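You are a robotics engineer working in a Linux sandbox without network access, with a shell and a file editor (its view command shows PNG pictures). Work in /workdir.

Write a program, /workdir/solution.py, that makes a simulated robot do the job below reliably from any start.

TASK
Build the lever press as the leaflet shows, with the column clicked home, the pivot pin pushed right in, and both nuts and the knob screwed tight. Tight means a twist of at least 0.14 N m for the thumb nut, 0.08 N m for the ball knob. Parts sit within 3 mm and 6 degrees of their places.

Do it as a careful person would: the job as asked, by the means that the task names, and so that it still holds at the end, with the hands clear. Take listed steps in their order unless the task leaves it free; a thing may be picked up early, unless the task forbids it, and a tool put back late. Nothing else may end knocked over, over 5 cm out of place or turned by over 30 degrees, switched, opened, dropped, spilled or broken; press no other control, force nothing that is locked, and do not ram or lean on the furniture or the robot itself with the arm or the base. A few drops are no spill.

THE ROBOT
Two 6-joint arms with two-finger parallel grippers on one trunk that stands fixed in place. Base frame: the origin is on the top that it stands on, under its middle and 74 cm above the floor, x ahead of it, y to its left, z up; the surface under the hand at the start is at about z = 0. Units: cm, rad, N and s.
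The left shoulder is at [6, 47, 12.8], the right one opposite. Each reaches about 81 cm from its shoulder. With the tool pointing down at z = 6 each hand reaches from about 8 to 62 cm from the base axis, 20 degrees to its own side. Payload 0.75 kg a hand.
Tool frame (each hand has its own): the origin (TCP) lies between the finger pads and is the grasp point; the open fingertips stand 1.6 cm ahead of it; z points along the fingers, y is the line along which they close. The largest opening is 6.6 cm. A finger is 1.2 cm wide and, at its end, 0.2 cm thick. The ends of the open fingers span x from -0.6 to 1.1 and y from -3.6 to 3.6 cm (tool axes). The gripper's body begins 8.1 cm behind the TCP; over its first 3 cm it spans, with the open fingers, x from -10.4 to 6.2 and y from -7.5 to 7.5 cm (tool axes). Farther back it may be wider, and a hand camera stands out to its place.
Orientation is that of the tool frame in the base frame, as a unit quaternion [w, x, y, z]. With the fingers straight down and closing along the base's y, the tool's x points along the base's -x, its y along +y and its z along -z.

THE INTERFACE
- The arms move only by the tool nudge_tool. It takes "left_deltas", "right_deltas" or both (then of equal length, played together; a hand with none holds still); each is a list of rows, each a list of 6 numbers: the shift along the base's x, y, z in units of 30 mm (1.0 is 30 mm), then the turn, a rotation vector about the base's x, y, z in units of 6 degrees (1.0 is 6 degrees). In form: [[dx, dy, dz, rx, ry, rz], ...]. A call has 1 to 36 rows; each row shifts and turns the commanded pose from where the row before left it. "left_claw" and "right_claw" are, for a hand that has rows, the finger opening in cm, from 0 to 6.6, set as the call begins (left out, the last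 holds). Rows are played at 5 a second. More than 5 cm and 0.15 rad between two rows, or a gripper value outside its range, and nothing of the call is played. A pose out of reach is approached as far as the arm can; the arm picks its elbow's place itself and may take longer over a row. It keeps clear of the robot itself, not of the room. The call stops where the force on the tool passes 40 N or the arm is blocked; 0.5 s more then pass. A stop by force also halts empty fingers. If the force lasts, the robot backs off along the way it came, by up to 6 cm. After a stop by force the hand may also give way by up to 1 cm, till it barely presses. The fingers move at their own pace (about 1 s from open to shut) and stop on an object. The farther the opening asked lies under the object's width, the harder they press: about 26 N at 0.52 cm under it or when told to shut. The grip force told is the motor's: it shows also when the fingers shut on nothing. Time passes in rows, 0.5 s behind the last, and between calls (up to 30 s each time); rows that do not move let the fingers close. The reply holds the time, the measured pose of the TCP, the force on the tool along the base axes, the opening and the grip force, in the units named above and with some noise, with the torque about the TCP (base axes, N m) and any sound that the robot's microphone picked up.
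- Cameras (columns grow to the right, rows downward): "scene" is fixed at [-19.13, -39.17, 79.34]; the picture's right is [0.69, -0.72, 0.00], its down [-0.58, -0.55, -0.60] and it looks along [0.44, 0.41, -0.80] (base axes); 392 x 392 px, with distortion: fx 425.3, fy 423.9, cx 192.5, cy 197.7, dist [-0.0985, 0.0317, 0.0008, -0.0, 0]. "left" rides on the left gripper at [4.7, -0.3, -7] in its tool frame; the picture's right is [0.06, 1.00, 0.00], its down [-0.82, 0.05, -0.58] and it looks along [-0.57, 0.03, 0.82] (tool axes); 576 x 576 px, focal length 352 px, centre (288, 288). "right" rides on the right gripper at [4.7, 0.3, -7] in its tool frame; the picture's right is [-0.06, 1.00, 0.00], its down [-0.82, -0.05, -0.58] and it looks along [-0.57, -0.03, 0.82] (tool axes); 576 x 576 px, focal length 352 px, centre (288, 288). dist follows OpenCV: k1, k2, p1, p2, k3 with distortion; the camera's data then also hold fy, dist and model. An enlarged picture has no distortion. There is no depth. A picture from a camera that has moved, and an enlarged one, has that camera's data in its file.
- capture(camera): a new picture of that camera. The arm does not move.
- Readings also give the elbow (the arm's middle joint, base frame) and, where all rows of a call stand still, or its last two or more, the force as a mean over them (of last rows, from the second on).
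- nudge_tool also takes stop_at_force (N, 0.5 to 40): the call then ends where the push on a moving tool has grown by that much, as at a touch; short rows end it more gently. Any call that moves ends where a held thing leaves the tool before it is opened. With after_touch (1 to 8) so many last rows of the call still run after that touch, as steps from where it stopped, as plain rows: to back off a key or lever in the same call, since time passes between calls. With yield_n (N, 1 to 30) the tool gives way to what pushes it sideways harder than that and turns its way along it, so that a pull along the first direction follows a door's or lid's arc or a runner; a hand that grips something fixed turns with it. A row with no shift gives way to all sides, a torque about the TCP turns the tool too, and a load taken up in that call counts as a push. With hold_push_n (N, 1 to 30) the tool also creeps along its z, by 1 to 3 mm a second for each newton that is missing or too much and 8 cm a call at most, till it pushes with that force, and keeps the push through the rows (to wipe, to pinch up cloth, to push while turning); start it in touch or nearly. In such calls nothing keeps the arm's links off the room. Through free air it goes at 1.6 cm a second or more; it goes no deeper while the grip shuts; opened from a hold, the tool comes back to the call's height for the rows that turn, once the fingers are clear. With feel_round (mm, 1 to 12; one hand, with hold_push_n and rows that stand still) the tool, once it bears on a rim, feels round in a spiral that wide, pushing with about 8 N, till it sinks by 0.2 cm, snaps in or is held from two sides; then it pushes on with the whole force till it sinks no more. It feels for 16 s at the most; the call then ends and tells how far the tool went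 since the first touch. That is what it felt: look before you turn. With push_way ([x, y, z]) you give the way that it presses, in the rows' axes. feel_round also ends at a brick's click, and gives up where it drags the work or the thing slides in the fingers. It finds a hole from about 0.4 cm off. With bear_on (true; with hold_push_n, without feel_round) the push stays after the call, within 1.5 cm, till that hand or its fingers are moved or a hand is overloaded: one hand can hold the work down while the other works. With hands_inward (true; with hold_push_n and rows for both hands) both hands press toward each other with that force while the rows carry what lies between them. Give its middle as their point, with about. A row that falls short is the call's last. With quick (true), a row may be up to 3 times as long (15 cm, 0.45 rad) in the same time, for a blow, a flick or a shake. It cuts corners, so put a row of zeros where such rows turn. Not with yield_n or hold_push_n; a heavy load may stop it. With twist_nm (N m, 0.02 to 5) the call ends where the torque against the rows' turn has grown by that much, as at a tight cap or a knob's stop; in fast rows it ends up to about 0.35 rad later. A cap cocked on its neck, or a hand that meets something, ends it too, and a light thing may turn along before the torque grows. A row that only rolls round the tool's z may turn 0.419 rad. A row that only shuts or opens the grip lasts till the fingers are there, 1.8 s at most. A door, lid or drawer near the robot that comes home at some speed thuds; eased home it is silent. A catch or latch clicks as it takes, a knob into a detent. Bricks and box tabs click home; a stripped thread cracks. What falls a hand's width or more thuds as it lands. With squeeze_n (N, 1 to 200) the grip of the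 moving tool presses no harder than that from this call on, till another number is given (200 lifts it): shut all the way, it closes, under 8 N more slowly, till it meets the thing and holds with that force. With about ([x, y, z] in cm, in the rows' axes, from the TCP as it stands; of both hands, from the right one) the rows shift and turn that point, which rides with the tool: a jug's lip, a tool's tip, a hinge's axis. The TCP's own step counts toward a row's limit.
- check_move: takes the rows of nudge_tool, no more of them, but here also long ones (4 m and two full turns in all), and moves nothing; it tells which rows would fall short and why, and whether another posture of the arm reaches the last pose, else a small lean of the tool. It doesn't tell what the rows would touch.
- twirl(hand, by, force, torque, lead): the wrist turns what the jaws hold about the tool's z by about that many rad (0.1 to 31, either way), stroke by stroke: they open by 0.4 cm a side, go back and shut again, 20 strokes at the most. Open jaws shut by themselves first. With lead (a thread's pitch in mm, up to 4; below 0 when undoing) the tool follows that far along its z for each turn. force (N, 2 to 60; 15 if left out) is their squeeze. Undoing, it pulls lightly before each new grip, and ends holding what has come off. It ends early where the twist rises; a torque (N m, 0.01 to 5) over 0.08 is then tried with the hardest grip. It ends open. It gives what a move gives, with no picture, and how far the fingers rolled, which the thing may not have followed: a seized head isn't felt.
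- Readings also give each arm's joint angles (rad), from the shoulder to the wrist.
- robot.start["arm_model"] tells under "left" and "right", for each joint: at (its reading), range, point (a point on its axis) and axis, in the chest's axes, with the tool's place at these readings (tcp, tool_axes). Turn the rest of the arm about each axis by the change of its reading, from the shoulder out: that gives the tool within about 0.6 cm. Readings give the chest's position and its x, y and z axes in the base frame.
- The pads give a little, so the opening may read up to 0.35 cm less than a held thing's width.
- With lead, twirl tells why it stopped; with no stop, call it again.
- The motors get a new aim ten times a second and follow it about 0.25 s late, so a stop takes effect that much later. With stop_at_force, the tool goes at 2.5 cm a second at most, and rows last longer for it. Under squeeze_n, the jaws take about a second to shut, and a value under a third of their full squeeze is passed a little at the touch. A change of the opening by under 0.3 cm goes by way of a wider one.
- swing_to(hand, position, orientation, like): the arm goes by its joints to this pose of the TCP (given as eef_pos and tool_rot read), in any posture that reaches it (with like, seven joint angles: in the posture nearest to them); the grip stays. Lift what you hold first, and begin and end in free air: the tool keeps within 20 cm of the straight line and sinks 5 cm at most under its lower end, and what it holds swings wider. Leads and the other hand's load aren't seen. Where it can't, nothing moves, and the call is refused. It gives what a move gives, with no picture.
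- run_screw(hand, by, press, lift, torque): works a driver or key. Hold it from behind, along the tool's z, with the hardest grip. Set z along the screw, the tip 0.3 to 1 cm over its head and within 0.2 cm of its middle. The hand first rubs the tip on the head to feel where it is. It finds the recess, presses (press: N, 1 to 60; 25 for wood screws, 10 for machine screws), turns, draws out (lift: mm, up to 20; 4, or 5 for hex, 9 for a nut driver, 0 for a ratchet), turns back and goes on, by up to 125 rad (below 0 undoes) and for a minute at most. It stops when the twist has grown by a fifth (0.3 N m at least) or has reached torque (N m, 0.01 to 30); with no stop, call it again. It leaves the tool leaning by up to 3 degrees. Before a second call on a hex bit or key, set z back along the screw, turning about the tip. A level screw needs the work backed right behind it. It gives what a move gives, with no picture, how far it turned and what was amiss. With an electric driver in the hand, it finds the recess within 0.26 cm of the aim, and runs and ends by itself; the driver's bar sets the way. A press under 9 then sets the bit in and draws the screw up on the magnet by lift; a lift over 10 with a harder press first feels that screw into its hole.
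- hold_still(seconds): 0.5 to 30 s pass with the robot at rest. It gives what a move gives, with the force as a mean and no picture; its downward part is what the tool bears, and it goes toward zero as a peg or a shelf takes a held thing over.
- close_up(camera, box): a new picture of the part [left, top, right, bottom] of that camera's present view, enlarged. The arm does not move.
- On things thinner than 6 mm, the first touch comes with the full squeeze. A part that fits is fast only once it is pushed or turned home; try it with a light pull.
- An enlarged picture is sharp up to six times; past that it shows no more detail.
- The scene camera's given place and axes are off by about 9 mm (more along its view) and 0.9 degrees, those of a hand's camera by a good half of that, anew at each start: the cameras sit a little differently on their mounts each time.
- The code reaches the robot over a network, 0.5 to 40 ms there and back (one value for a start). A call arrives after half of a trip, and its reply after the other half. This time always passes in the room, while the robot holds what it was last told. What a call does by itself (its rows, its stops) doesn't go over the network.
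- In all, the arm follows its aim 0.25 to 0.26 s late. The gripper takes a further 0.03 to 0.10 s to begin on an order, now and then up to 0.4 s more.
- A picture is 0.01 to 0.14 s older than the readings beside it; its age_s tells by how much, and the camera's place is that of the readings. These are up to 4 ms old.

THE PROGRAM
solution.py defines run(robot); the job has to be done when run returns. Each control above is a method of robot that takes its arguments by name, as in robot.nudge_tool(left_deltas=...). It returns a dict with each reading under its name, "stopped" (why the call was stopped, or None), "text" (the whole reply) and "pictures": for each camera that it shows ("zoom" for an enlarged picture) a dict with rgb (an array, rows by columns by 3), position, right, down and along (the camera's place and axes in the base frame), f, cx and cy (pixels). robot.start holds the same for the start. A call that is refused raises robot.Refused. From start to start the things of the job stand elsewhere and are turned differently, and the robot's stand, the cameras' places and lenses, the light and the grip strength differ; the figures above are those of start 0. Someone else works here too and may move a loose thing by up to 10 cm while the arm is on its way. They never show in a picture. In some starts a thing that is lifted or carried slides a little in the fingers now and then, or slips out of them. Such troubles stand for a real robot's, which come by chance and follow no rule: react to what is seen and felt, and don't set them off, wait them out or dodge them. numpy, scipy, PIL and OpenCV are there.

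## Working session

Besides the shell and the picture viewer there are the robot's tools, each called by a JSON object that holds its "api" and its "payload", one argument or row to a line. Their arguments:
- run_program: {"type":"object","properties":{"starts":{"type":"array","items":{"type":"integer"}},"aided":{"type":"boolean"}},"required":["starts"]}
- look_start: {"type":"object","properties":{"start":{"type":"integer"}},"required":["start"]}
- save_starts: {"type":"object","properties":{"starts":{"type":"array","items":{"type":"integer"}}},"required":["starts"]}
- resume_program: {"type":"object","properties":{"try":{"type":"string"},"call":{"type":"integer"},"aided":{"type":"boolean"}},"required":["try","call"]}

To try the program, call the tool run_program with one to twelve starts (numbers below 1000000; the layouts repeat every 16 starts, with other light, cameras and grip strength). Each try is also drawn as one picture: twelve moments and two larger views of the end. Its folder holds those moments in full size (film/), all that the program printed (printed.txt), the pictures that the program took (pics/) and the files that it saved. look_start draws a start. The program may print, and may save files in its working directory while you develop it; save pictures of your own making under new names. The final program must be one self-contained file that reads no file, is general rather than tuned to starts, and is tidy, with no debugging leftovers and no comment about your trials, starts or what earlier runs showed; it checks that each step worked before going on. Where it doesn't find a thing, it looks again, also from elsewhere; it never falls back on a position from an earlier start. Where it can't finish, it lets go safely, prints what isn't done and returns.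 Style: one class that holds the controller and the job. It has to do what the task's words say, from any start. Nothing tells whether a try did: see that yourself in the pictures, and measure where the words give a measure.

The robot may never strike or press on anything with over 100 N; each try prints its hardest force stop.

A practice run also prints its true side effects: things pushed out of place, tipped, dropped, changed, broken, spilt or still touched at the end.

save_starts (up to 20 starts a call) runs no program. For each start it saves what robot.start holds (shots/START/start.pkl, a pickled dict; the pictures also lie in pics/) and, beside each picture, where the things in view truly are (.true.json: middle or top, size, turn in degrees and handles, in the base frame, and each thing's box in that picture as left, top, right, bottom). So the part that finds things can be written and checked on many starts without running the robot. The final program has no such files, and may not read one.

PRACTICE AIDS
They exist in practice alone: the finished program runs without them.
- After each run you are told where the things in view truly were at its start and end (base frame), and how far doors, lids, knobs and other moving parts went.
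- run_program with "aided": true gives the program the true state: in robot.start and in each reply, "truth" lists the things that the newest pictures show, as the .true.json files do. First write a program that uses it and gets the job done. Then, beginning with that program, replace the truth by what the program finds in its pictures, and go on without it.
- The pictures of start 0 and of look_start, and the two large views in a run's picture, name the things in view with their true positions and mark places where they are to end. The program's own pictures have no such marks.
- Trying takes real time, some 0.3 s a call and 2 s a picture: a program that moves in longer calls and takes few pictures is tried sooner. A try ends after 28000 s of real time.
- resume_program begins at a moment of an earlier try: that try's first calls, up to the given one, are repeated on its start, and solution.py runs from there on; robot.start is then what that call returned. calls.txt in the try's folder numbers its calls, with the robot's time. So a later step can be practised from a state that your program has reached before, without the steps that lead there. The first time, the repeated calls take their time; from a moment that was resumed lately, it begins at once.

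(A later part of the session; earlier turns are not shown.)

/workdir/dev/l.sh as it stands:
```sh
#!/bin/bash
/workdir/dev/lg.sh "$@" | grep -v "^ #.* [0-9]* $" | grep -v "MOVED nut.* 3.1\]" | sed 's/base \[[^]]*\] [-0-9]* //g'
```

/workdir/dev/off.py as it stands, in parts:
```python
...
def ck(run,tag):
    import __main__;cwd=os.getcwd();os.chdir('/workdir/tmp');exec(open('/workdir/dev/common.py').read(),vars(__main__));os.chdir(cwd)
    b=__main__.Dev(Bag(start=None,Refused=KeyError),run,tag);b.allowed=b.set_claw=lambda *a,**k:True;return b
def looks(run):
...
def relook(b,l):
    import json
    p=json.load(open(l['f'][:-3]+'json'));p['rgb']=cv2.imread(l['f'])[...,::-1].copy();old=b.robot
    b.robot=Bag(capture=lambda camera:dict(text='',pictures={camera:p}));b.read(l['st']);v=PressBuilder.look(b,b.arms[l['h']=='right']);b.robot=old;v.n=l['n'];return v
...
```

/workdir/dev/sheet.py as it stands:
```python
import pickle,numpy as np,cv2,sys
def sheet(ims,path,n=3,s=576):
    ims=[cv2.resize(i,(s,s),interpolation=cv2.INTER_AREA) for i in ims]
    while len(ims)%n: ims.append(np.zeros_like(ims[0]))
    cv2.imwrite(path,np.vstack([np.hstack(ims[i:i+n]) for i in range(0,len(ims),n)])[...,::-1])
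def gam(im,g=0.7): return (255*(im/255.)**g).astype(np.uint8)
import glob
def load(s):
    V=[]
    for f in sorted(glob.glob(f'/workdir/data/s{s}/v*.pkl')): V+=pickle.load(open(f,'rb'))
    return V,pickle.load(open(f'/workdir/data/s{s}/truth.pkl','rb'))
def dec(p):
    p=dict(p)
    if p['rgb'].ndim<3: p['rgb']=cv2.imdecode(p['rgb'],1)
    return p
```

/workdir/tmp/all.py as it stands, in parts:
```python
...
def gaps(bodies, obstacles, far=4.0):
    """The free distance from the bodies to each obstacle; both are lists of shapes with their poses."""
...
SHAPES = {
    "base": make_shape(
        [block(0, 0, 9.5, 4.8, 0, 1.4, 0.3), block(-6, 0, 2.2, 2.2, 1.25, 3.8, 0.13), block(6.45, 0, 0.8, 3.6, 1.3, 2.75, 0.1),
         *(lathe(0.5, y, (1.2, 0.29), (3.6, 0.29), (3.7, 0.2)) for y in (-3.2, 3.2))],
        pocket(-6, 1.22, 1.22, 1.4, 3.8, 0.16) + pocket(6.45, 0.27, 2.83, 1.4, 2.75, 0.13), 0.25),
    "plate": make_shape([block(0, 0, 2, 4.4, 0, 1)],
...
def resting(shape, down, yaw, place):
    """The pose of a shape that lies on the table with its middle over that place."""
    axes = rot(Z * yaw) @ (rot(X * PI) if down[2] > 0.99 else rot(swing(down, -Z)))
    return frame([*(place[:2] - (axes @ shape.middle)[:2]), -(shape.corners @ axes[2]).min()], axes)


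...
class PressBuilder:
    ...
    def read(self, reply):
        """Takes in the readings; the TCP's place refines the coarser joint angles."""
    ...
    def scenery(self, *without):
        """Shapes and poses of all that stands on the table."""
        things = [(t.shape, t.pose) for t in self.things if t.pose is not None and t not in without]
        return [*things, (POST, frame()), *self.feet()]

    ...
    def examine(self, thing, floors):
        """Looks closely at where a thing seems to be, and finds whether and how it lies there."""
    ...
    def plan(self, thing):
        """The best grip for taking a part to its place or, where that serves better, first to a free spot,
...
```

View /workdir/tmp/a.png

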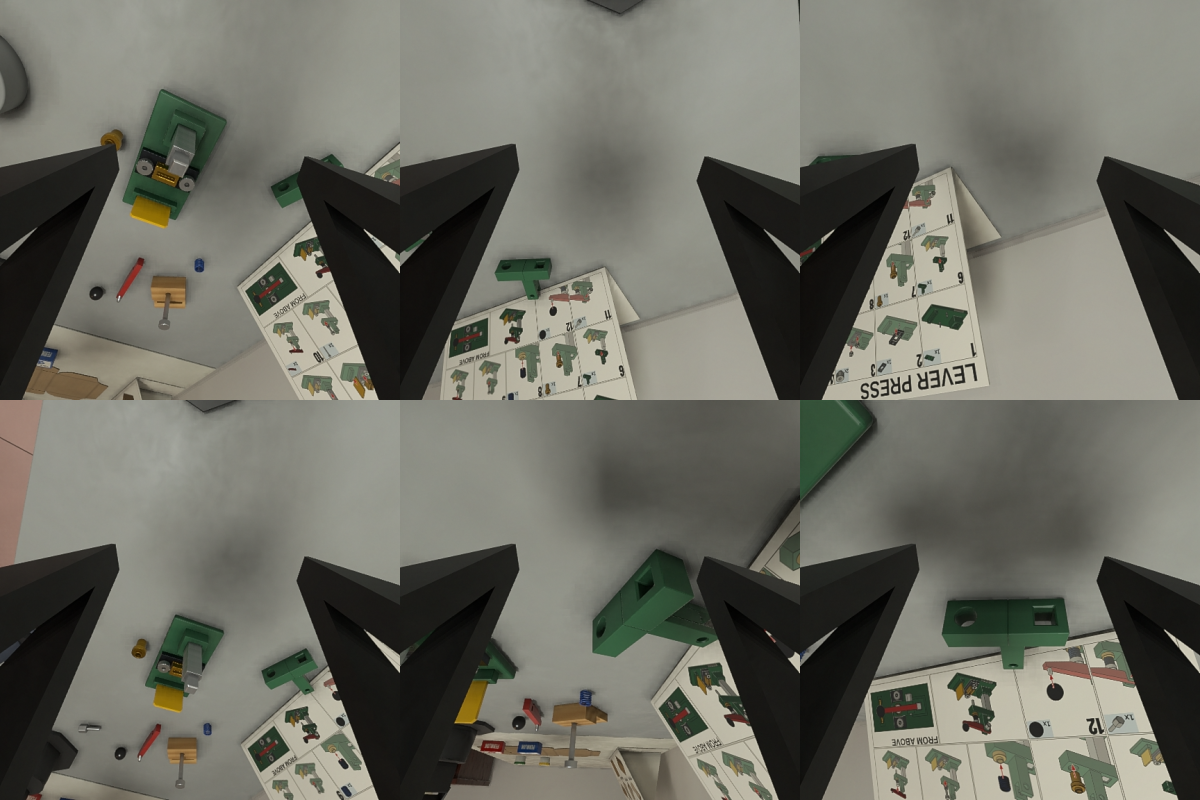

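```bash
cd /workdir && cat >> dev/off.py <<'E'
def reexamine(run,tag,name,ns,at,note=True):
    b=ck(run,tag);d,L=looks(run);t=next((a.load for a in b.arms if a.load),b.named[name])
    for a in b.arms: a.load=None
    t.pose,t.lost,t.host=resting(t.shape,-Z,0,np.array([*at,0.])),True,None;V=[relook(b,l) for l in L if l['n'] in ns]
    b.note=lambda *a:print(*a) if isinstance(a[0],str) and note else None;b.views_of=lambda *a:V
    f=b.examine(t,[b.named['base'],b.named['holder']]);t.pose,t.lost=f.pose,False;return b,t,f
def tryplan(b,t):
    try: p=b.plan(t);return p.arm.name,round(p.cost,1),p.hold.rank,p.hold.tilt,p.stop is not None and p.stop[:3,2:].T.ravel()
    except Setback as e: return 'NONE'
E
cat > tmp/q.py <<'E'
exec(open('/workdir/dev/off.py').read())
b,t,f=reexamine('073_start1612','drophead','head',(877,880,883),(44,10))
SHAPES['leaflet'].berth=-1
b,t,f=reexamine('073_start1612','drophead','head',(877,880,883),(44,10));SHAPES['leaflet'].berth=1.5;print(tryplan(b,t),gaps([(t.shape,t.pose)],b.scenery(t)).min())
E
python3 tmp/q.py; dev/l.sh 073_start1609 "CHECKPOINT dropguard" | grep -m1 -A3 "examined guard"; dev/l.sh 073_start1613 "CHECKPOINT droplever" | grep -m1 -A3 "examined lever"; dev/l.sh 073_start1602 "CHECKPOINT dropguard" "CHECKPOINT guard"| grep -E "examined|leaning|found|=====|SETBACK|took|MOVED" | cut -c1-120
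```

```text
examined head 0.4 [41.93 11.2   1.7 ] [-0.  1. -0.]
leaning head 0.35 [47.04  8.81  3.13] [-0.16  0.97  0.16]
examined head 0.73 [47.57  8.71  1.7 ] [ 0. -1. -0.]
('left', np.float64(24.8), 1, 100, array([-0.87,  0.5 ,  0.  , 10.19,  9.99,  1.7 ])) -1.6023566612652065
 examined guard 0.71 [13.98 -16.78 3.] [-0. -0. 1.]
 fit#958 guard 0.77 len 26 [-0.36 0.24 0.19] [1.81 -6.8 2.69]
 fit#958 guard 0.65 len 29 [-0.2 0.27 -0.01] [-3.08 4.57 3.4]
 fit#958 guard 0.75 len 27 [0.02 0.08 -0.29] [-2.12 -2.19 -1.83]
 examined lever 0.71 [26.69 -9.53 0.6] [0. 1. -0.]
 fit#1191 lever 0.74 len 51 [-0.02 -0.14 0.36] [-0.43 0.65 0.85]
 fit#1191 lever 0.69 len 53 [-0.04 -0.31 -0.28] [-0.18 -1.29 1.03]
 fit#1191 lever 0.73 len 53 [-0.1 -0.16 -0.08] [0.55 -0. -0.14]
 SETBACK test drop guard
 examined guard 0.35 [40.82 -17.99 4.25] [-0. 0. 1.]
 leaning guard 0.67 [40.55 -17.86 3.54] [0.99 -0.16 -0.04]
 found guard 0.67 [40.55 -17.86 3.54] [0.99 -0.16 -0.04]
 found truly [39.5, -17.3, 4.0] yaw -178.0 tilt 90 believed tilt 93
 ===== guard right 20.0 (2, 50) [0. 0. 1. 14. 0. -0.] False
 SETBACK the guard is not where it was
 examined guard 0.55 [40.55 -17.86 3.54] [0.99 -0.16 -0.04]
 leaning guard 0.61 [40.89 -18.42 3.53] [-0.98 -0.12 0.14]
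 found guard 0.55 [40.55 -17.86 3.54] [0.99 -0.16 -0.04]
 found truly [39.5, -17.3, 4.0] yaw -178.0 tilt 90 believed tilt 93
 ===== guard right 20.7 (2, 50) [0. 0. 1. 14. 0. -0.] False
 SETBACK the guard is not where it was
 examined guard 0.59 [40.55 -17.86 3.54] [0.99 -0.16 -0.04]
 leaning guard 0.59 [40.55 -17.86 3.54] [0.99 -0.16 -0.04]
 found guard 0.59 [40.55 -17.86 3.54] [0.99 -0.16 -0.04]
 found truly [39.5, -17.3, 4.0] yaw -178.0 tilt 90 believed tilt 93
 ===== guard right 21.4 (2, 50) [0. 0. 1. 14. 0. -0.] False
 MOVED guard #721..722 [39.5 -17.3 4.] -178.0 -> [39.3 -17.4 5.1] -165.0 tilt 110 tools [22. 38. 27.] [40. -21. 8.]
 SETBACK the guard is not where it was
 MOVED guard #728..729 [39.3 -17.3 5.1] -165.0 -> [39.4 -17. 4.] -172.0 tilt 90 tools [22. 38. 27.] [40. -20. 6.]
 examined guard 0.56 [40.55 -17.64 3.54] [0.99 -0.16 -0.04]
 leaning guard 0.56 [40.55 -17.64 3.54] [0.99 -0.16 -0.04]
 found guard 0.56 [40.55 -17.64 3.54] [0.99 -0.16 -0.04]
 found truly [39.4, -17.0, 4.0] yaw -172.0 tilt 90 believed tilt 93
 ===== guard right 22.6 (2, 50) [0. 0. 1. 14. 0. -0.] False
 took [0.05 -0. 0.19] 6.57
 SETBACK the fingers missed the guard
 examined guard 0.53 [39.9 -17.86 3.54] [0.99 -0.16 -0.04]
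 leaning guard 0.72 [40.13 -17.8 3.92] [0.99 0.07 -0.09]
 found guard 0.72 [40.13 -17.8 3.92] [0.99 0.07 -0.09]
 found truly [39.6, -16.9, 4.0] yaw 178.0 tilt 90 believed tilt 95
 ===== guard right 15.2 (2, -50) [0. 0. 1. 14. 0. -0.] False
 took [-0.01 -0.03 -0.06] 6.6
 examined guard 0.67 [14.03 0.1 3.] [-0. -0. 1.]
 found guard 0.67 [14.03 0.1 3.] [-0. -0. 1.]
 found truly [13.4, 0.3, 3.0] yaw -29.0 tilt 0 believed tilt 0
 ===== guard right 0.9 (0, 0) False False
 took [-0.07 -0. -0.21] 2.0
```

```bash
cd /workdir && ls && wc -l src/*.py && cat src/f_sight.py
```

```text
build.py
data
dev
final.py
pics
runs
shots
solution.py
src
start0
tmp
   191 src/a_geom.py
   129 src/b_kit.py
   254 src/c_vision.py
   188 src/d_arm.py
   218 src/e_control.py
   452 src/f_sight.py
   290 src/g_plan.py
   260 src/h_steps.py
  1982 total

    # ------------------------------------------------------------ seeing

    def look(self, arm):
        picture = self.ask("capture", camera=arm.name)["pictures"][arm.name]
        return Bag(**vars(lens_of(picture)), rgb=np.array(picture["rgb"], np.uint8)[..., :3].copy(), arm=arm, joints=arm.joints,
                   opening=arm.opening, eye=arm.tool @ arm.mount, doubt=np.diag((2.5 * SLACK) ** 2), slack=np.zeros(6), fits=[])

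    def feet(self):
        return [(FOOT, frame((arm.shoulder + arm.errors[12:15]) * [1, 1, 0])) for arm in self.arms]

    def scenery(self, *without):
        """Shapes and poses of all that stands on the table."""
        things = [(t.shape, t.pose) for t in self.things if t.pose is not None and t not in without]
        return [*things, (POST, frame()), *self.feet()]

    def obstacles(self):
        """What a moving arm keeps clear of. A thing that is being sought may yet be where it was."""
        return [*self.scenery(), *self.vacated, (TABLE, frame())]

    def screens(self, view, *without):
        """What may hide a thing, in the camera's frame."""
        back, arm = inv(view.eye), view.arm
        standing = self.scenery(*without, *(thing for thing in self.things if self.root(thing).lost))
        bodies = finger_bodies(inv(arm.mount), view.opening - 0.15) + [(shape, back @ pose) for shape, pose in standing]
        if arm.load and arm.load not in without:
            bodies.append((arm.load.shape, inv(arm.mount) @ arm.hold))
        return bodies

    def find_mount(self, arm, views):
        """Places the camera on the hand by the outline of the open fingers, and takes the table's colour."""
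        pair = make_shape([carry(pose, finger.solids[0]) for finger, pose in finger_bodies(frame(), 6.6)])
        pair.edges = pair.edges[pair.edges[:, 2] > -3.5] * (np.arange(18) != 15)
        given, lever = inv(arm.mount), adjoint(arm.mount)
        spread = lever * MOUNT_SPREAD ** 2 @ lever.T
        blend = Bag(**vars(arm.lens), rgb=np.sort([view.rgb for view in views], axis=0)[2 * len(views) // 3])
        fit = max((snap(blend, pair, start, spread, reach=0.4, anchor=given) for depth in np.arange(-2.5, 2.6, 0.5)
                   for start in slide(blend, pair, [frame(depth * Z) @ given], 1.2, count=2)), key=lambda f: f.score)
        arm.mount = arm.seen_mount = inv(fit.pose)
        arm.mount_weight = 0.3 * lever.T @ fit.information @ lever + np.diag(MOUNT_SPREAD ** -2)
        arm.table = np.median(np.vstack([blurred(view, 0.8)[self.bare(view)][::50].copy() for view in views]), 0)

    def bare(self, view, *without):
        """The pixels that look at the table and at nothing known on it."""
        back = inv(view.eye)
        known = cv2.dilate(silhouettes(view, self.screens(view, *without)), np.ones((11, 11)))
        return (silhouettes(view, [(WORKTOP, back)]) > 0) & (known == 0)

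    def calibrate(self, views):
        """Adjusts the arms' errors, the camera mounts and the places of the things to all that the views show."""
        marks = [thing for thing in self.things if not self.root(thing).lost]
        first = 46 + 3 * len(marks)
        size = first + 6 * len(views)
        for last in (False, False, False, True):
            weight = np.diag(np.concatenate([*[ARM_SPREAD ** -2, np.zeros(6)] * 2, np.full(first - 46, 0.01),
                                             *[SLACK ** -2] * len(views)]))
            for k, arm in enumerate(self.arms):
                weight[23 * k + 17:23 * k + 23, 23 * k + 17:23 * k + 23] = arm.mount_weight
            pull = -weight @ np.concatenate([*(np.append(a.errors, twist_of(inv(a.seen_mount) @ a.mount)) for a in self.arms),
                                             np.zeros(first - 46), *(view.slack for view in views)])
            levers = np.zeros((len(views), 6, size))
            for k, view in enumerate(views):
                own = 23 * self.arms.index(view.arm)
                view.eye = tool_at(view.arm, view.joints) @ view.arm.mount @ step(view.slack)
                levers[k, :, own:own + 23] = eye_jacobian(view.arm, view.joints)
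                levers[k, :, first + 6 * k:first + 6 * k + 6] = np.eye(6)
                for thing, fit in view.fits:
                    expected, column = inv(view.eye) @ thing.pose, 46 + 3 * marks.index(thing)
                    miss = twist_of(inv(expected) @ fit.pose)
                    lever = -adjoint(inv(expected)) @ levers[k]
                    lever[:, column:column + 3] = np.eye(6)[:, [0, 1, 5]]
                    trust = tempered(fit)
                    trust = trust / (1 + (miss @ trust @ miss / 16) * fit.checked)
                    fit.checked = True
                    weight += lever.T @ trust @ lever
                    pull += lever.T @ trust @ miss
            if last:
                break
            change = np.linalg.solve(weight, pull)
            for arm, part in zip(self.arms, change[:46].reshape(2, 23)):
                arm.errors, arm.mount = arm.errors + part[:17], arm.mount @ step(part[17:])
                arm.tool = tool_at(arm, arm.joints)
            for thing, (x, y, yaw) in zip(marks, change[46:first].reshape(-1, 3)):
                thing.pose = thing.pose @ frame((x, y, 0), rot(Z * yaw))
            for view, part in zip(views, change[first:].reshape(-1, 6)):
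                view.slack = view.slack + part
        covariance = np.linalg.inv(weight)
        for view, lever in zip(views, levers):
            view.doubt = lever @ covariance @ lever.T

    def rate(self, view, thing, fit, screens):
        """Weighs a fit's score by how much of the thing shows and has the right colour."""
        fit.score *= min(1.0, fit.length / 7)
        points = carry(fit.pose, thing.shape.core)
        pixels = project(view, points)
        shown = ((pixels > 0) & (pixels < view.size - 1)).all(1) & ~screened(points, screens)
        if shown.any():
            share = coloured(sample(blurred(view, 0.8), pixels[None, shown]) - view.arm.table, thing.kind.colour).mean()
            fit.score *= min(1.0, 0.3 + 0.3 * thing.worked + share)
        return fit

    def match(self, view, thing, pose, wander=0.1):
        """Fits a thing where it is expected to stand, give or take `wander` cm."""
        shape, seen, screens = thing.shape, inv(view.eye) @ pose, self.screens(view, thing)
        if thing.lost and not thing.host:
            screens += [(rider.shape, seen @ inv(thing.pose) @ rider.pose) for rider in self.family(thing) if rider is not thing]
        lever = adjoint(inv(seen))
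        spread = lever @ view.doubt @ lever.T + level_spread(pose, wander, wander / shape.radius + 0.02, 0.02 * (thing.name in IN_HOLDER))
        sigma = np.sqrt(np.linalg.eigvalsh(spread[:3, :3])[-1])
        starts = [seen] * int(sigma < 0.3) + slide(view, shape, [seen], 0.2 + 2.2 * sigma, screens, 1 + (sigma > 0.8))
        fits = [self.rate(view, thing, snap(view, shape, start, spread, screens, anchor=seen), screens) for start in starts or [seen]]
        return max(fits, key=lambda fit: fit.score - 0.01 * (norm((fit.pose - seen)[:3, 3]) / sigma) ** 2)

    def showing(self, view, thing, pose):
        """How well a view shows a thing at that pose: the share of it that is seen, and more when it is near."""
        points = carry(inv(view.eye) @ pose, thing.shape.core)
        pixels = project(view, points)
        shown = (points[:, 2] > 5) & ((pixels > 5) & (pixels < view.size - 6)).all(1)
        if shown.any():
            shown &= ~screened(points, self.screens(view, thing))
        least = 0.55 if thing.shape.radius < 4 else 0.35 if thing.shape.radius < 10 else 0.2
        return (shown.mean() > least) * shown.mean() * view.f / max(points[:, 2].mean(), 5)

    def seeds(self, thing, views, *floors):
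        """Places on the table or the floors where a patch of the thing's colour and size shows, with their views."""
        found, sides = [], thing.shape.high - thing.shape.low
        for view in views:
            for pixel, area in zip(*blobs(view, view.arm.table, thing.kind.colour, self.bare(view, thing, *floors))):
                way = view.eye[:3, :3] @ rays(view, pixel)
                distance = (sides[2] / 2 - view.eye[2, 3]) / min(way[2], -0.01)
                size = np.log(area * (distance / view.f) ** 2 / (0.4 * sides @ np.roll(sides, 1)))
                if -1.8 < size < 1.4 and distance < 60:
                    found.append((abs(size) + distance / 30, view, view.eye[:3, 3] + way * distance))
        return [entry[1:] for entry in sorted(found, key=lambda entry: entry[0])]

    def guesses(self, view, thing, place, downs, lean):
        """Likely poses of a thing near that place with one of those sides down, give or take `lean`; the best first."""
        shape, back, screens, eye = thing.shape, inv(view.eye), self.screens(view, thing), view.eye[:3, 3]
        found = []
        for down in downs:
            turns = thing.kind.turns if abs(down[2]) > 0.99 else 1
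            yaws = np.arange(0, 2 * PI / turns, min(0.3, 0.9 / shape.radius)) if turns else [0]
            poses = [back @ resting(shape, down, yaw, place) for yaw in yaws]
            height, best = carry(view.eye @ poses[0], shape.middle)[2], Bag(score=0)
            for start in slide(view, shape, poses, 0.6 + 0.4 * shape.radius, screens):
                start = along_ray(view.eye @ start, shape.middle, eye, height)
                lever = adjoint(inv(back @ start))
                spread = lever @ view.doubt @ lever.T + level_spread(start, 1.0, 0.15, lean)
                fit = self.rate(view, thing, snap(view, shape, back @ start, spread, screens, 0.4), screens)
                best = fit if fit.score > best.score else best
            if best.score:
                pose = view.eye @ best.pose
                pose = grounded(shape, pose, -pose[2, :3] if lean else down, eye)
                found += [(best.score, pose), (best.score, half_turned(shape, pose))][:1 + (turns == 1)]
        return sorted(found, key=lambda entry: -entry[0])[:8]

    def lodged(self, thing, pose, eye, floors):
        """Draws a pose toward the eye until it no longer cuts into one of the floors."""
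        for _ in range(30):
            if not floors or gaps([(thing.shape, pose)], [(floor.shape, floor.pose) for floor in floors]).min() > -0.2:
                break
            pose = frame(0.25 * unit(eye - carry(pose, thing.shape.middle))) @ pose
        return pose

    def vacant(self, thing, pose, floors):
        """Whether a thing could be at that pose: not where its twin is, nor, once the floors are known, within something else."""
        lost = [other for other in self.things if self.root(other).lost]
        if any(twin.name == thing.name and twin not in lost and norm((twin.pose - pose)[:3, 3]) < 1.6 for twin in self.things):
            return False
        return not floors or gaps([(thing.shape, pose)], self.scenery(*floors, *lost)).min() > -0.6

    def support(self, thing, pose, views, wander):
        """How well the views that should show a thing at that pose bear it out. A pose that explains more edges is worth more."""
        shares = [(self.showing(view, thing, pose), view) for view in views]
        fits = [(share, view, self.match(view, thing, pose, wander)) for share, view in shares if share > 0]
        total = sum(share for share, _, _ in fits) + 2
        score = (sum(share * fit.score for share, _, fit in fits) + 0.6) / total
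        length = sum(share * fit.length for share, _, fit in fits) / total
        return Bag(pose=pose, fits=fits, score=score, worth=(score - 0.25) * length ** 0.5)

    def discover(self, thing, views, seeds, downs=(-Z,), floors=(), lean=0.0):
        """The pose that the views bear out best: near one of the seeds, where the thing last was, or in its holder."""
        holder, tried = self.named["holder"], []
        haunts = [thing.pose, holder.pose @ IN_HOLDER[thing.name]] if thing.name in IN_HOLDER else [thing.pose]
        best = max((self.support(thing, pose, views, 0.3) for pose in haunts), key=lambda find: find.score)
        for view, place in seeds:
            if best.score > 0.62 and (len(downs) == 1 or len(tried) > 2):
                break
            if sum(norm(place - other) < 1.5 for other in tried) < 2 + (len(downs) > 1):
                tried.append(place)
                wander = 0.15 + 40 * np.sqrt(view.doubt[3, 3] + view.doubt[4, 4])
                for score, pose in self.guesses(view, thing, place, downs, lean):
                    pose = self.lodged(thing, pose, view.eye[:3, 3], floors)
                    if score > max(best.score - 0.1, 0.33) and self.vacant(thing, pose, floors):
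                        find = self.support(thing, pose, views, wander)
                        same = norm(carry(pose, thing.shape.middle) - carry(best.pose, thing.shape.middle)) < 2
                        best = max(best, find, key=lambda f: f.worth if same and len(downs) > 1 else f.score)
        return best

    def find_leaflet(self, views):
        """The leaflet faces the robot; it stands where its rim lies on edges and its print inside the rim."""
        leaflet = self.named["leaflet"]
        places = np.stack(np.meshgrid(np.arange(36, 72, 0.8), np.arange(-26, 26, 0.8), 0), -1).reshape(-1, 1, 3)
        edges = leaflet.shape.edges[::9]
        outward = unit(np.cross(edges[:, 3:6], [-0.88, 0, 0.47]))
        outward *= np.sign(((edges[:, :3] - leaflet.shape.middle) * outward).sum(1))[:, None]
        yaws = np.arange(-6, 7, 3) * DEG
        scores = np.zeros((len(yaws), len(places)))
        for view in views:
            hidden = cv2.dilate(silhouettes(view, self.screens(view, leaflet)), np.ones((15, 15)))[::4, ::4]
            strength = np.pad((edge_maps(view, (0, 0), view.size // 4, 4).max(0) * (hidden == 0))[1:-1, 1:-1], 1)
            for score, yaw in zip(scores, yaws):
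                for offset, weight in ((0, 1), (-2, 0.3), (1.6, -0.7), (3, -0.6)):
                    points = carry(inv(view.eye), places + (edges[:, :3] + offset * outward) @ rot(Z * yaw).T)
                    score += weight * sample(strength, project(view, points) / 4).sum(1)
        yaw, place = np.unravel_index(scores.argmax(), scores.shape)
        leaflet.pose, leaflet.lost = frame(places[place, 0], rot(Z * yaws[yaw])), False

    def survey(self):
        """Looks over the whole table with both hands, finds the kit and learns the arms' errors from it."""
        views = []
        for arm in self.arms:
            self.drive(arm, joint_line(arm.goal, backward(arm, polar_pose(arm, *PARK))), free=False)
            self.aim_at(arm, arm.goal)
        for arm in self.arms:
            for entry in SURVEY:
                with suppress(Setback):
                    self.drive(arm, joint_line(arm.goal, backward(arm, polar_pose(arm, *entry))))
                views.append(self.look(arm))
            self.find_mount(arm, views[-len(SURVEY):])
        self.calibrate(views)
        for thing in sorted(self.things, key=lambda t: PLAINEST_FIRST.index(t.name)):
            if thing.name == "leaflet":
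                self.find_leaflet(views)
            elif thing.name in IN_HOLDER:
                self.attach(thing, thing.host, IN_HOLDER[thing.name])
            elif (find := self.discover(thing, views, self.seeds(thing, views)[:40])).score > 0.42:
                self.adopt(thing, find)
                for _, view, fit in find.fits:
                    view.fits += [(thing, fit)] * int(fit.score > 0.45)
                self.calibrate(views)

    def adopt(self, thing, find):
        self.note("found", thing.name, round(find.score, 2), carry(find.pose, thing.shape.middle), find.pose[2, :3])
        self.move_to(thing, find.pose)
        thing.lost = False

    def look_from(self, arm, tool):
        """A view from that tool pose, between the open fingers; None if there is no way there."""
        self.make_way(arm)
        path = self.route(arm, tool)
        if path:
            self.drive(arm, path)
            if arm.claw < 6.6:
                self.set_claw(arm, 6.6, 2)
            return self.look(arm)

    def views_of(self, thing, way, count=3):
        """Takes views of a thing from several sides, first from where a shift along that way shows best."""
        middle, eyes = carry(thing.pose, thing.shape.middle), []
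        for arm in sorted(self.arms, key=lambda a: norm(a.tool[:3, 3] - middle)):
            for tool in self.viewpoints(arm, thing, way):
                eye = unit((tool @ arm.mount)[:3, 3] - middle)
                if all(norm(eye - other) > 0.6 for other in eyes) and (view := self.look_from(arm, tool)):
                    eyes.append(eye)
                    yield view
                if len(eyes) == count:
                    return

    def examine(self, thing, floors):
        """Looks closely at where a thing seems to be, and finds whether and how it lies there."""
        middle = carry(thing.pose, thing.shape.middle)
        views = list(self.views_of(thing, thing.pose[2, :3], 5 if thing.shape.ball else 3))
        seeds = [seed for seed in self.seeds(thing, views, *floors) if norm((seed[1] - middle)[:2]) < 3 + thing.shape.radius]
        find = self.discover(thing, views, seeds[:6], thing.kind.rests, floors)
        self.note("examined", thing.name, round(find.score, 2), carry(find.pose, thing.shape.middle), find.pose[2, :3])
        if find.score < 0.62 and thing.kind.host:
            leaning = self.discover(thing, views, seeds[:2], leanings(thing.kind.turns), floors, 0.12)
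            self.note("leaning", thing.name, round(leaning.score, 2), carry(leaning.pose, thing.shape.middle), leaning.pose[2, :3])
            find = leaning if leaning.score > find.score + 0.07 else find
        if thing.shape.ball:
            centre = thing.shape.ball[0]
            flat = flat_side([(view, carry(fit.pose, centre)) for _, view, fit in find.fits])
            find.pose = frame(carry(find.pose, centre), rot(swing(-Z, flat))) @ frame(-centre)
        for _, view, fit in find.fits:
            self.note(view, thing, fit, find.pose)
        return find

    def sightings(self, thing):
        """Goes over the table, first near where a thing last was, and examines whatever looks like it."""
        floors = [t for t in self.things if t.name in ("base", "holder") and thing.kind.host and not t.lost]
        outlooks = [(arm, frame(3 * Z) @ polar_pose(arm, *entry)) for arm in self.arms for entry in SURVEY]
        views, examined = [], []
        for arm, tool in sorted(outlooks, key=lambda outlook: norm((carry(outlook[1], (-10, 0, 27)) - thing.pose[:3, 3])[:2])):
            if view := self.look_from(arm, tool):
                views.append(view)
                seeds = [seed for seed in self.seeds(thing, [view], *floors) if all(norm(seed[1] - old) > 2.5 for old in examined)]
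                hint = self.discover(thing, views[-2:], seeds[:6], thing.kind.rests, floors)
                place = carry(hint.pose, thing.shape.middle)
                if hint.score > 0.36 and all(norm(place - old) > 2.5 for old in examined):
                    examined.append(place)
                    self.move_to(thing, hint.pose)
                    yield self.examine(thing, floors)

    def seek(self, thing):
        """Looks for a thing until it is plainly seen, or else takes the likeliest sighting."""
        best, self.vacated = Bag(score=0.45, pose=thing.pose), [(member.shape, member.pose) for member in self.family(thing)]
        try:
            for find in self.sightings(thing):
                best = max(best, find, key=lambda each: each.score)
                if best.score > 0.58:
                    break
        finally:
            self.vacated = []
            self.move_to(thing, best.pose)
        if best.score == 0.45:
            raise Impasse(f"the {thing.name} is nowhere to be seen")
        self.adopt(thing, best)

    def lose(self, view, thing):
        """Notes that a thing is missing from the view, alone or together with what it sat on."""
        while thing.host and self.spot(view, thing.host) is None:
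            thing = thing.host
        thing.lost, thing.done = True, thing.done and not thing.host
        return Setback(f"the {thing.name} is not where it was")

    def move_to(self, thing, pose):
        """Notes a new pose for a thing and for all that is joined to it."""
        for member in self.family(thing):
            if member is not thing and (thing.done or not thing.host):
                member.pose = rigid(pose @ inv(thing.pose) @ member.pose)
        thing.pose = rigid(pose)

    def attach(self, thing, host, seat):
        thing.host, thing.pose, thing.lost = host, host.pose @ seat, False

    def root(self, thing):
        return self.root(thing.host) if thing.host else thing

    def family(self, thing):
        return [t for t in self.things if t.pose is not None and self.root(t) is self.root(thing)]

    def approach(self, arm, thing, tool):
        """Goes to that tool pose, or to one a little aside from which more of the thing shows, and takes a view."""
        found, obstacles, across = [], self.scenery(), unit(tool[:3, 1] * [1, 1, 0])
        joints = joints_for(arm, tool)
        room, bend = gaps(arm_bodies(arm, joints), obstacles, 1.5).min(), min(joints[2], STRETCHED)
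        for x, y in ((0, 0), (3, 0), (-3, 0), (0, 3), (0, -3), (2, 3), (2, -3), (-2, 3), (-2, -3)):
            moved = frame(x * np.cross(Z, across) + y * across) @ tool
            joints = joints_for(arm, moved)
            if in_range(joints) and joints[2] >= bend and gaps(arm_bodies(arm, joints), obstacles, 1.5).min() >= room:
                view = Bag(**vars(arm.lens), arm=arm, eye=moved @ arm.mount, opening=arm.opening)
                length = outline(view, thing.shape, inv(view.eye) @ thing.pose, self.screens(view, thing)).weight.sum()
                found.append((length / (1 + 0.05 * np.hypot(x, y)), moved))
        self.travel(arm, *[moved for _, moved in sorted(found, key=lambda entry: -entry[0])[:2]], tool)
        return self.look(arm)

    def viewpoints(self, arm, thing, way):
        """Tool poses from which a shift of the thing along that way (in its own axes) shows, the best first."""
        found, obstacles = [], self.obstacles()
        middle, distance = carry(thing.pose, thing.shape.middle), 14 + 0.7 * thing.shape.radius
        for yaw, tilt, farther in [(y, t, f) for y in np.arange(12) * PI / 6 for t in (-0.3, 0, 0.3) for f in (0, 7)]:
            tool = frame(middle, rot(Z * yaw) @ rot(Y * (PI - tilt))) @ frame(-carry(arm.mount, Z * (distance + farther)))
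            joints = joints_for(arm, tool)
            if in_range(joints) and joints[2] > STRETCHED and gaps(arm_bodies(arm, joints, 6.6), obstacles, 2.0).min() > 1.8:
                view = Bag(**vars(arm.lens), arm=arm, eye=tool @ arm.mount, opening=6.6)
                seen = inv(view.eye) @ thing.pose
                line = outline(view, thing.shape, seen, self.screens(view, thing), 100)
                found.append((line.weight @ abs(trace(view, line, seen)[2][:, :3] @ way) / (1 + strain(joints)), tool))
        return [tool for _, tool in sorted(found, key=lambda entry: -entry[0])]

    def shortfall(self, view, thing):
        """How far a part stays short of its place on its host; endless if it doesn't show there."""
        seen, entry = self.spot(view, self.named[thing.kind.host]), thing.kind
        if seen is None:
            return np.inf
        home, screens = inv(view.eye) @ seen @ thing.seat, self.screens(view, thing)
        spread = np.append(0.05 + 0.3 * abs(entry.way), [0.02, 0.02, 0.02])
        starts = [home @ frame(-entry.way * gap) for gap in np.arange(0, entry.depth + 0.5, 0.4)]
        if thing.name == "lever":
            spread[:3], starts = (0.35, 0.05, 0.09), starts + [home @ step([x, 0, 0.3, 0, 0.08, 0]) for x in (-0.8, -0.4, 0.4, 0.8)]
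        elif thing.name == "pin":
            spread[4], starts = 0.15, [start @ turn(Y * roll * DEG) for start in starts for roll in (0, -20, 20)]
        elif thing.name == "knob":
            spread[:3], starts = 0.3, starts + slide(view, thing.shape, [home], 1.0, screens)
        fits = [self.rate(view, thing, snap(view, thing.shape, start, spread, screens, 0.25), screens) for start in starts]
        fit = max(fits, key=lambda f: f.score + 0.02 * (f is fits[0]))
        self.note(view, thing, fit, seen @ thing.seat)
        if fit.score < 0.4:
            return np.inf
        thing.offset = inv(home) @ fit.pose
        return np.hypot(min(thing.offset[:3, 3] @ entry.way, 0), thing.offset[0, 3] * (thing.name == "lever"))

    def inspect(self, thing):
        """Measures how far a part is from home, from further sides if the first view leaves doubt.
        A wide gap counts only if two views agree on it."""
        self.attach(thing, self.named[thing.kind.host], thing.seat)
        found, thing.gap, thing.lost = [], np.inf, True
        for view in self.views_of(thing, X if thing.name == "lever" else thing.kind.way):
            found.append(self.shortfall(view, thing))
            sure = [gap for gap in found if gap < 0.8 or gap < np.inf and np.isclose(found, gap, atol=0.5).sum() > 1]
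            thing.gap = min(sure, default=np.inf)
            if thing.gap < SEATED[thing.name] or len(sure) > 1:
                break
        if any(self.root(later) is self.root(thing) for later in self.parts[self.parts.index(thing) + 1:-1]):
            thing.gap = 0.0
        thing.lost = thing.gap == np.inf
        thing.done = thing.worked and thing.gap < SEATED[thing.name] + 0.04 * len(thing.tried[1:4])
        self.note("gap", np.array(found), self.true(thing))
        if not thing.lost and not thing.done:
            thing.pose = rigid(thing.pose @ thing.offset)

    def follow(self, view, thing, seen):
        """Refines where this arm saw a thing a moment ago; None if it is no longer there."""
        fit = snap(view, thing.shape, inv(view.eye) @ seen, FOLLOW_SPREAD, self.screens(view, thing), 0.2)
        self.note(view, thing, fit, seen)
        return view.eye @ fit.pose if fit.score > 0.4 or fit.length < 5 else None

    def spot(self, view, thing):
        """Where a standing thing shows, as this arm reckons, or None. All that is joined to it is moved along."""
        fit = self.match(view, thing, thing.pose, 0.15)
        if fit.score < 0.6:
            wide = self.match(view, thing, thing.pose, 0.8)
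            fit = wide if wide.score > fit.score + 0.08 else fit
        self.note(view, thing, fit)
        if fit.score < 0.38:
            return None
        seen, middle, thing.lost = view.eye @ fit.pose, thing.shape.middle, False
        axes = rot(Z * heading(seen @ inv(thing.pose)) * (thing.kind.turns > 0 or thing.host is None))
        self.move_to(thing, frame((carry(seen, middle) - axes @ carry(thing.pose, middle)) * [1, 1, 0], axes) @ thing.pose)
        return seen

    def check_hold(self, view):
        """Measures how the load lies between the fingers: as it was grasped, unless it has plainly slid."""
        arm, thing = view.arm, view.arm.load
        back, screens = inv(arm.mount), self.screens(view, thing)
        lever = adjoint(inv(arm.hold) @ frame(PAD))
        fit = snap(view, thing.shape, back @ arm.hold, lever * HOLD_SPREAD ** 2 @ lever.T, screens, 0.2, back @ arm.grasp)
        if fit.score < 0.68:
            loose, reach = lever * (HOLD_SPREAD * [5, 1, 5, 2, 3, 2]) ** 2 @ lever.T, 1.2 if fit.score > 0.4 else 2.2
            pivoted = [back @ pivot(Y * angle) @ arm.grasp for angle in np.arange(-15, 16) / 10]
            starts = slide(view, thing.shape, pivoted, reach, screens) + slide(view, thing.shape, [back @ arm.grasp], reach, screens, 2)
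            other = max((snap(view, thing.shape, start, loose, screens, 0.3, min(pivoted, key=lambda p: norm((p - start)[:3, :3])))
                         for start in starts), key=lambda f: f.score, default=fit)
            if other.score > fit.score + 0.05 + 1 / (other.length + 1):
                fit, arm.grasp = other, arm.mount @ other.pose
                self.note("SLID", self.true(thing))
        self.note(view, thing, fit)
        arm.hold = arm.mount @ fit.pose

    def note(self, *what):
        pass
```

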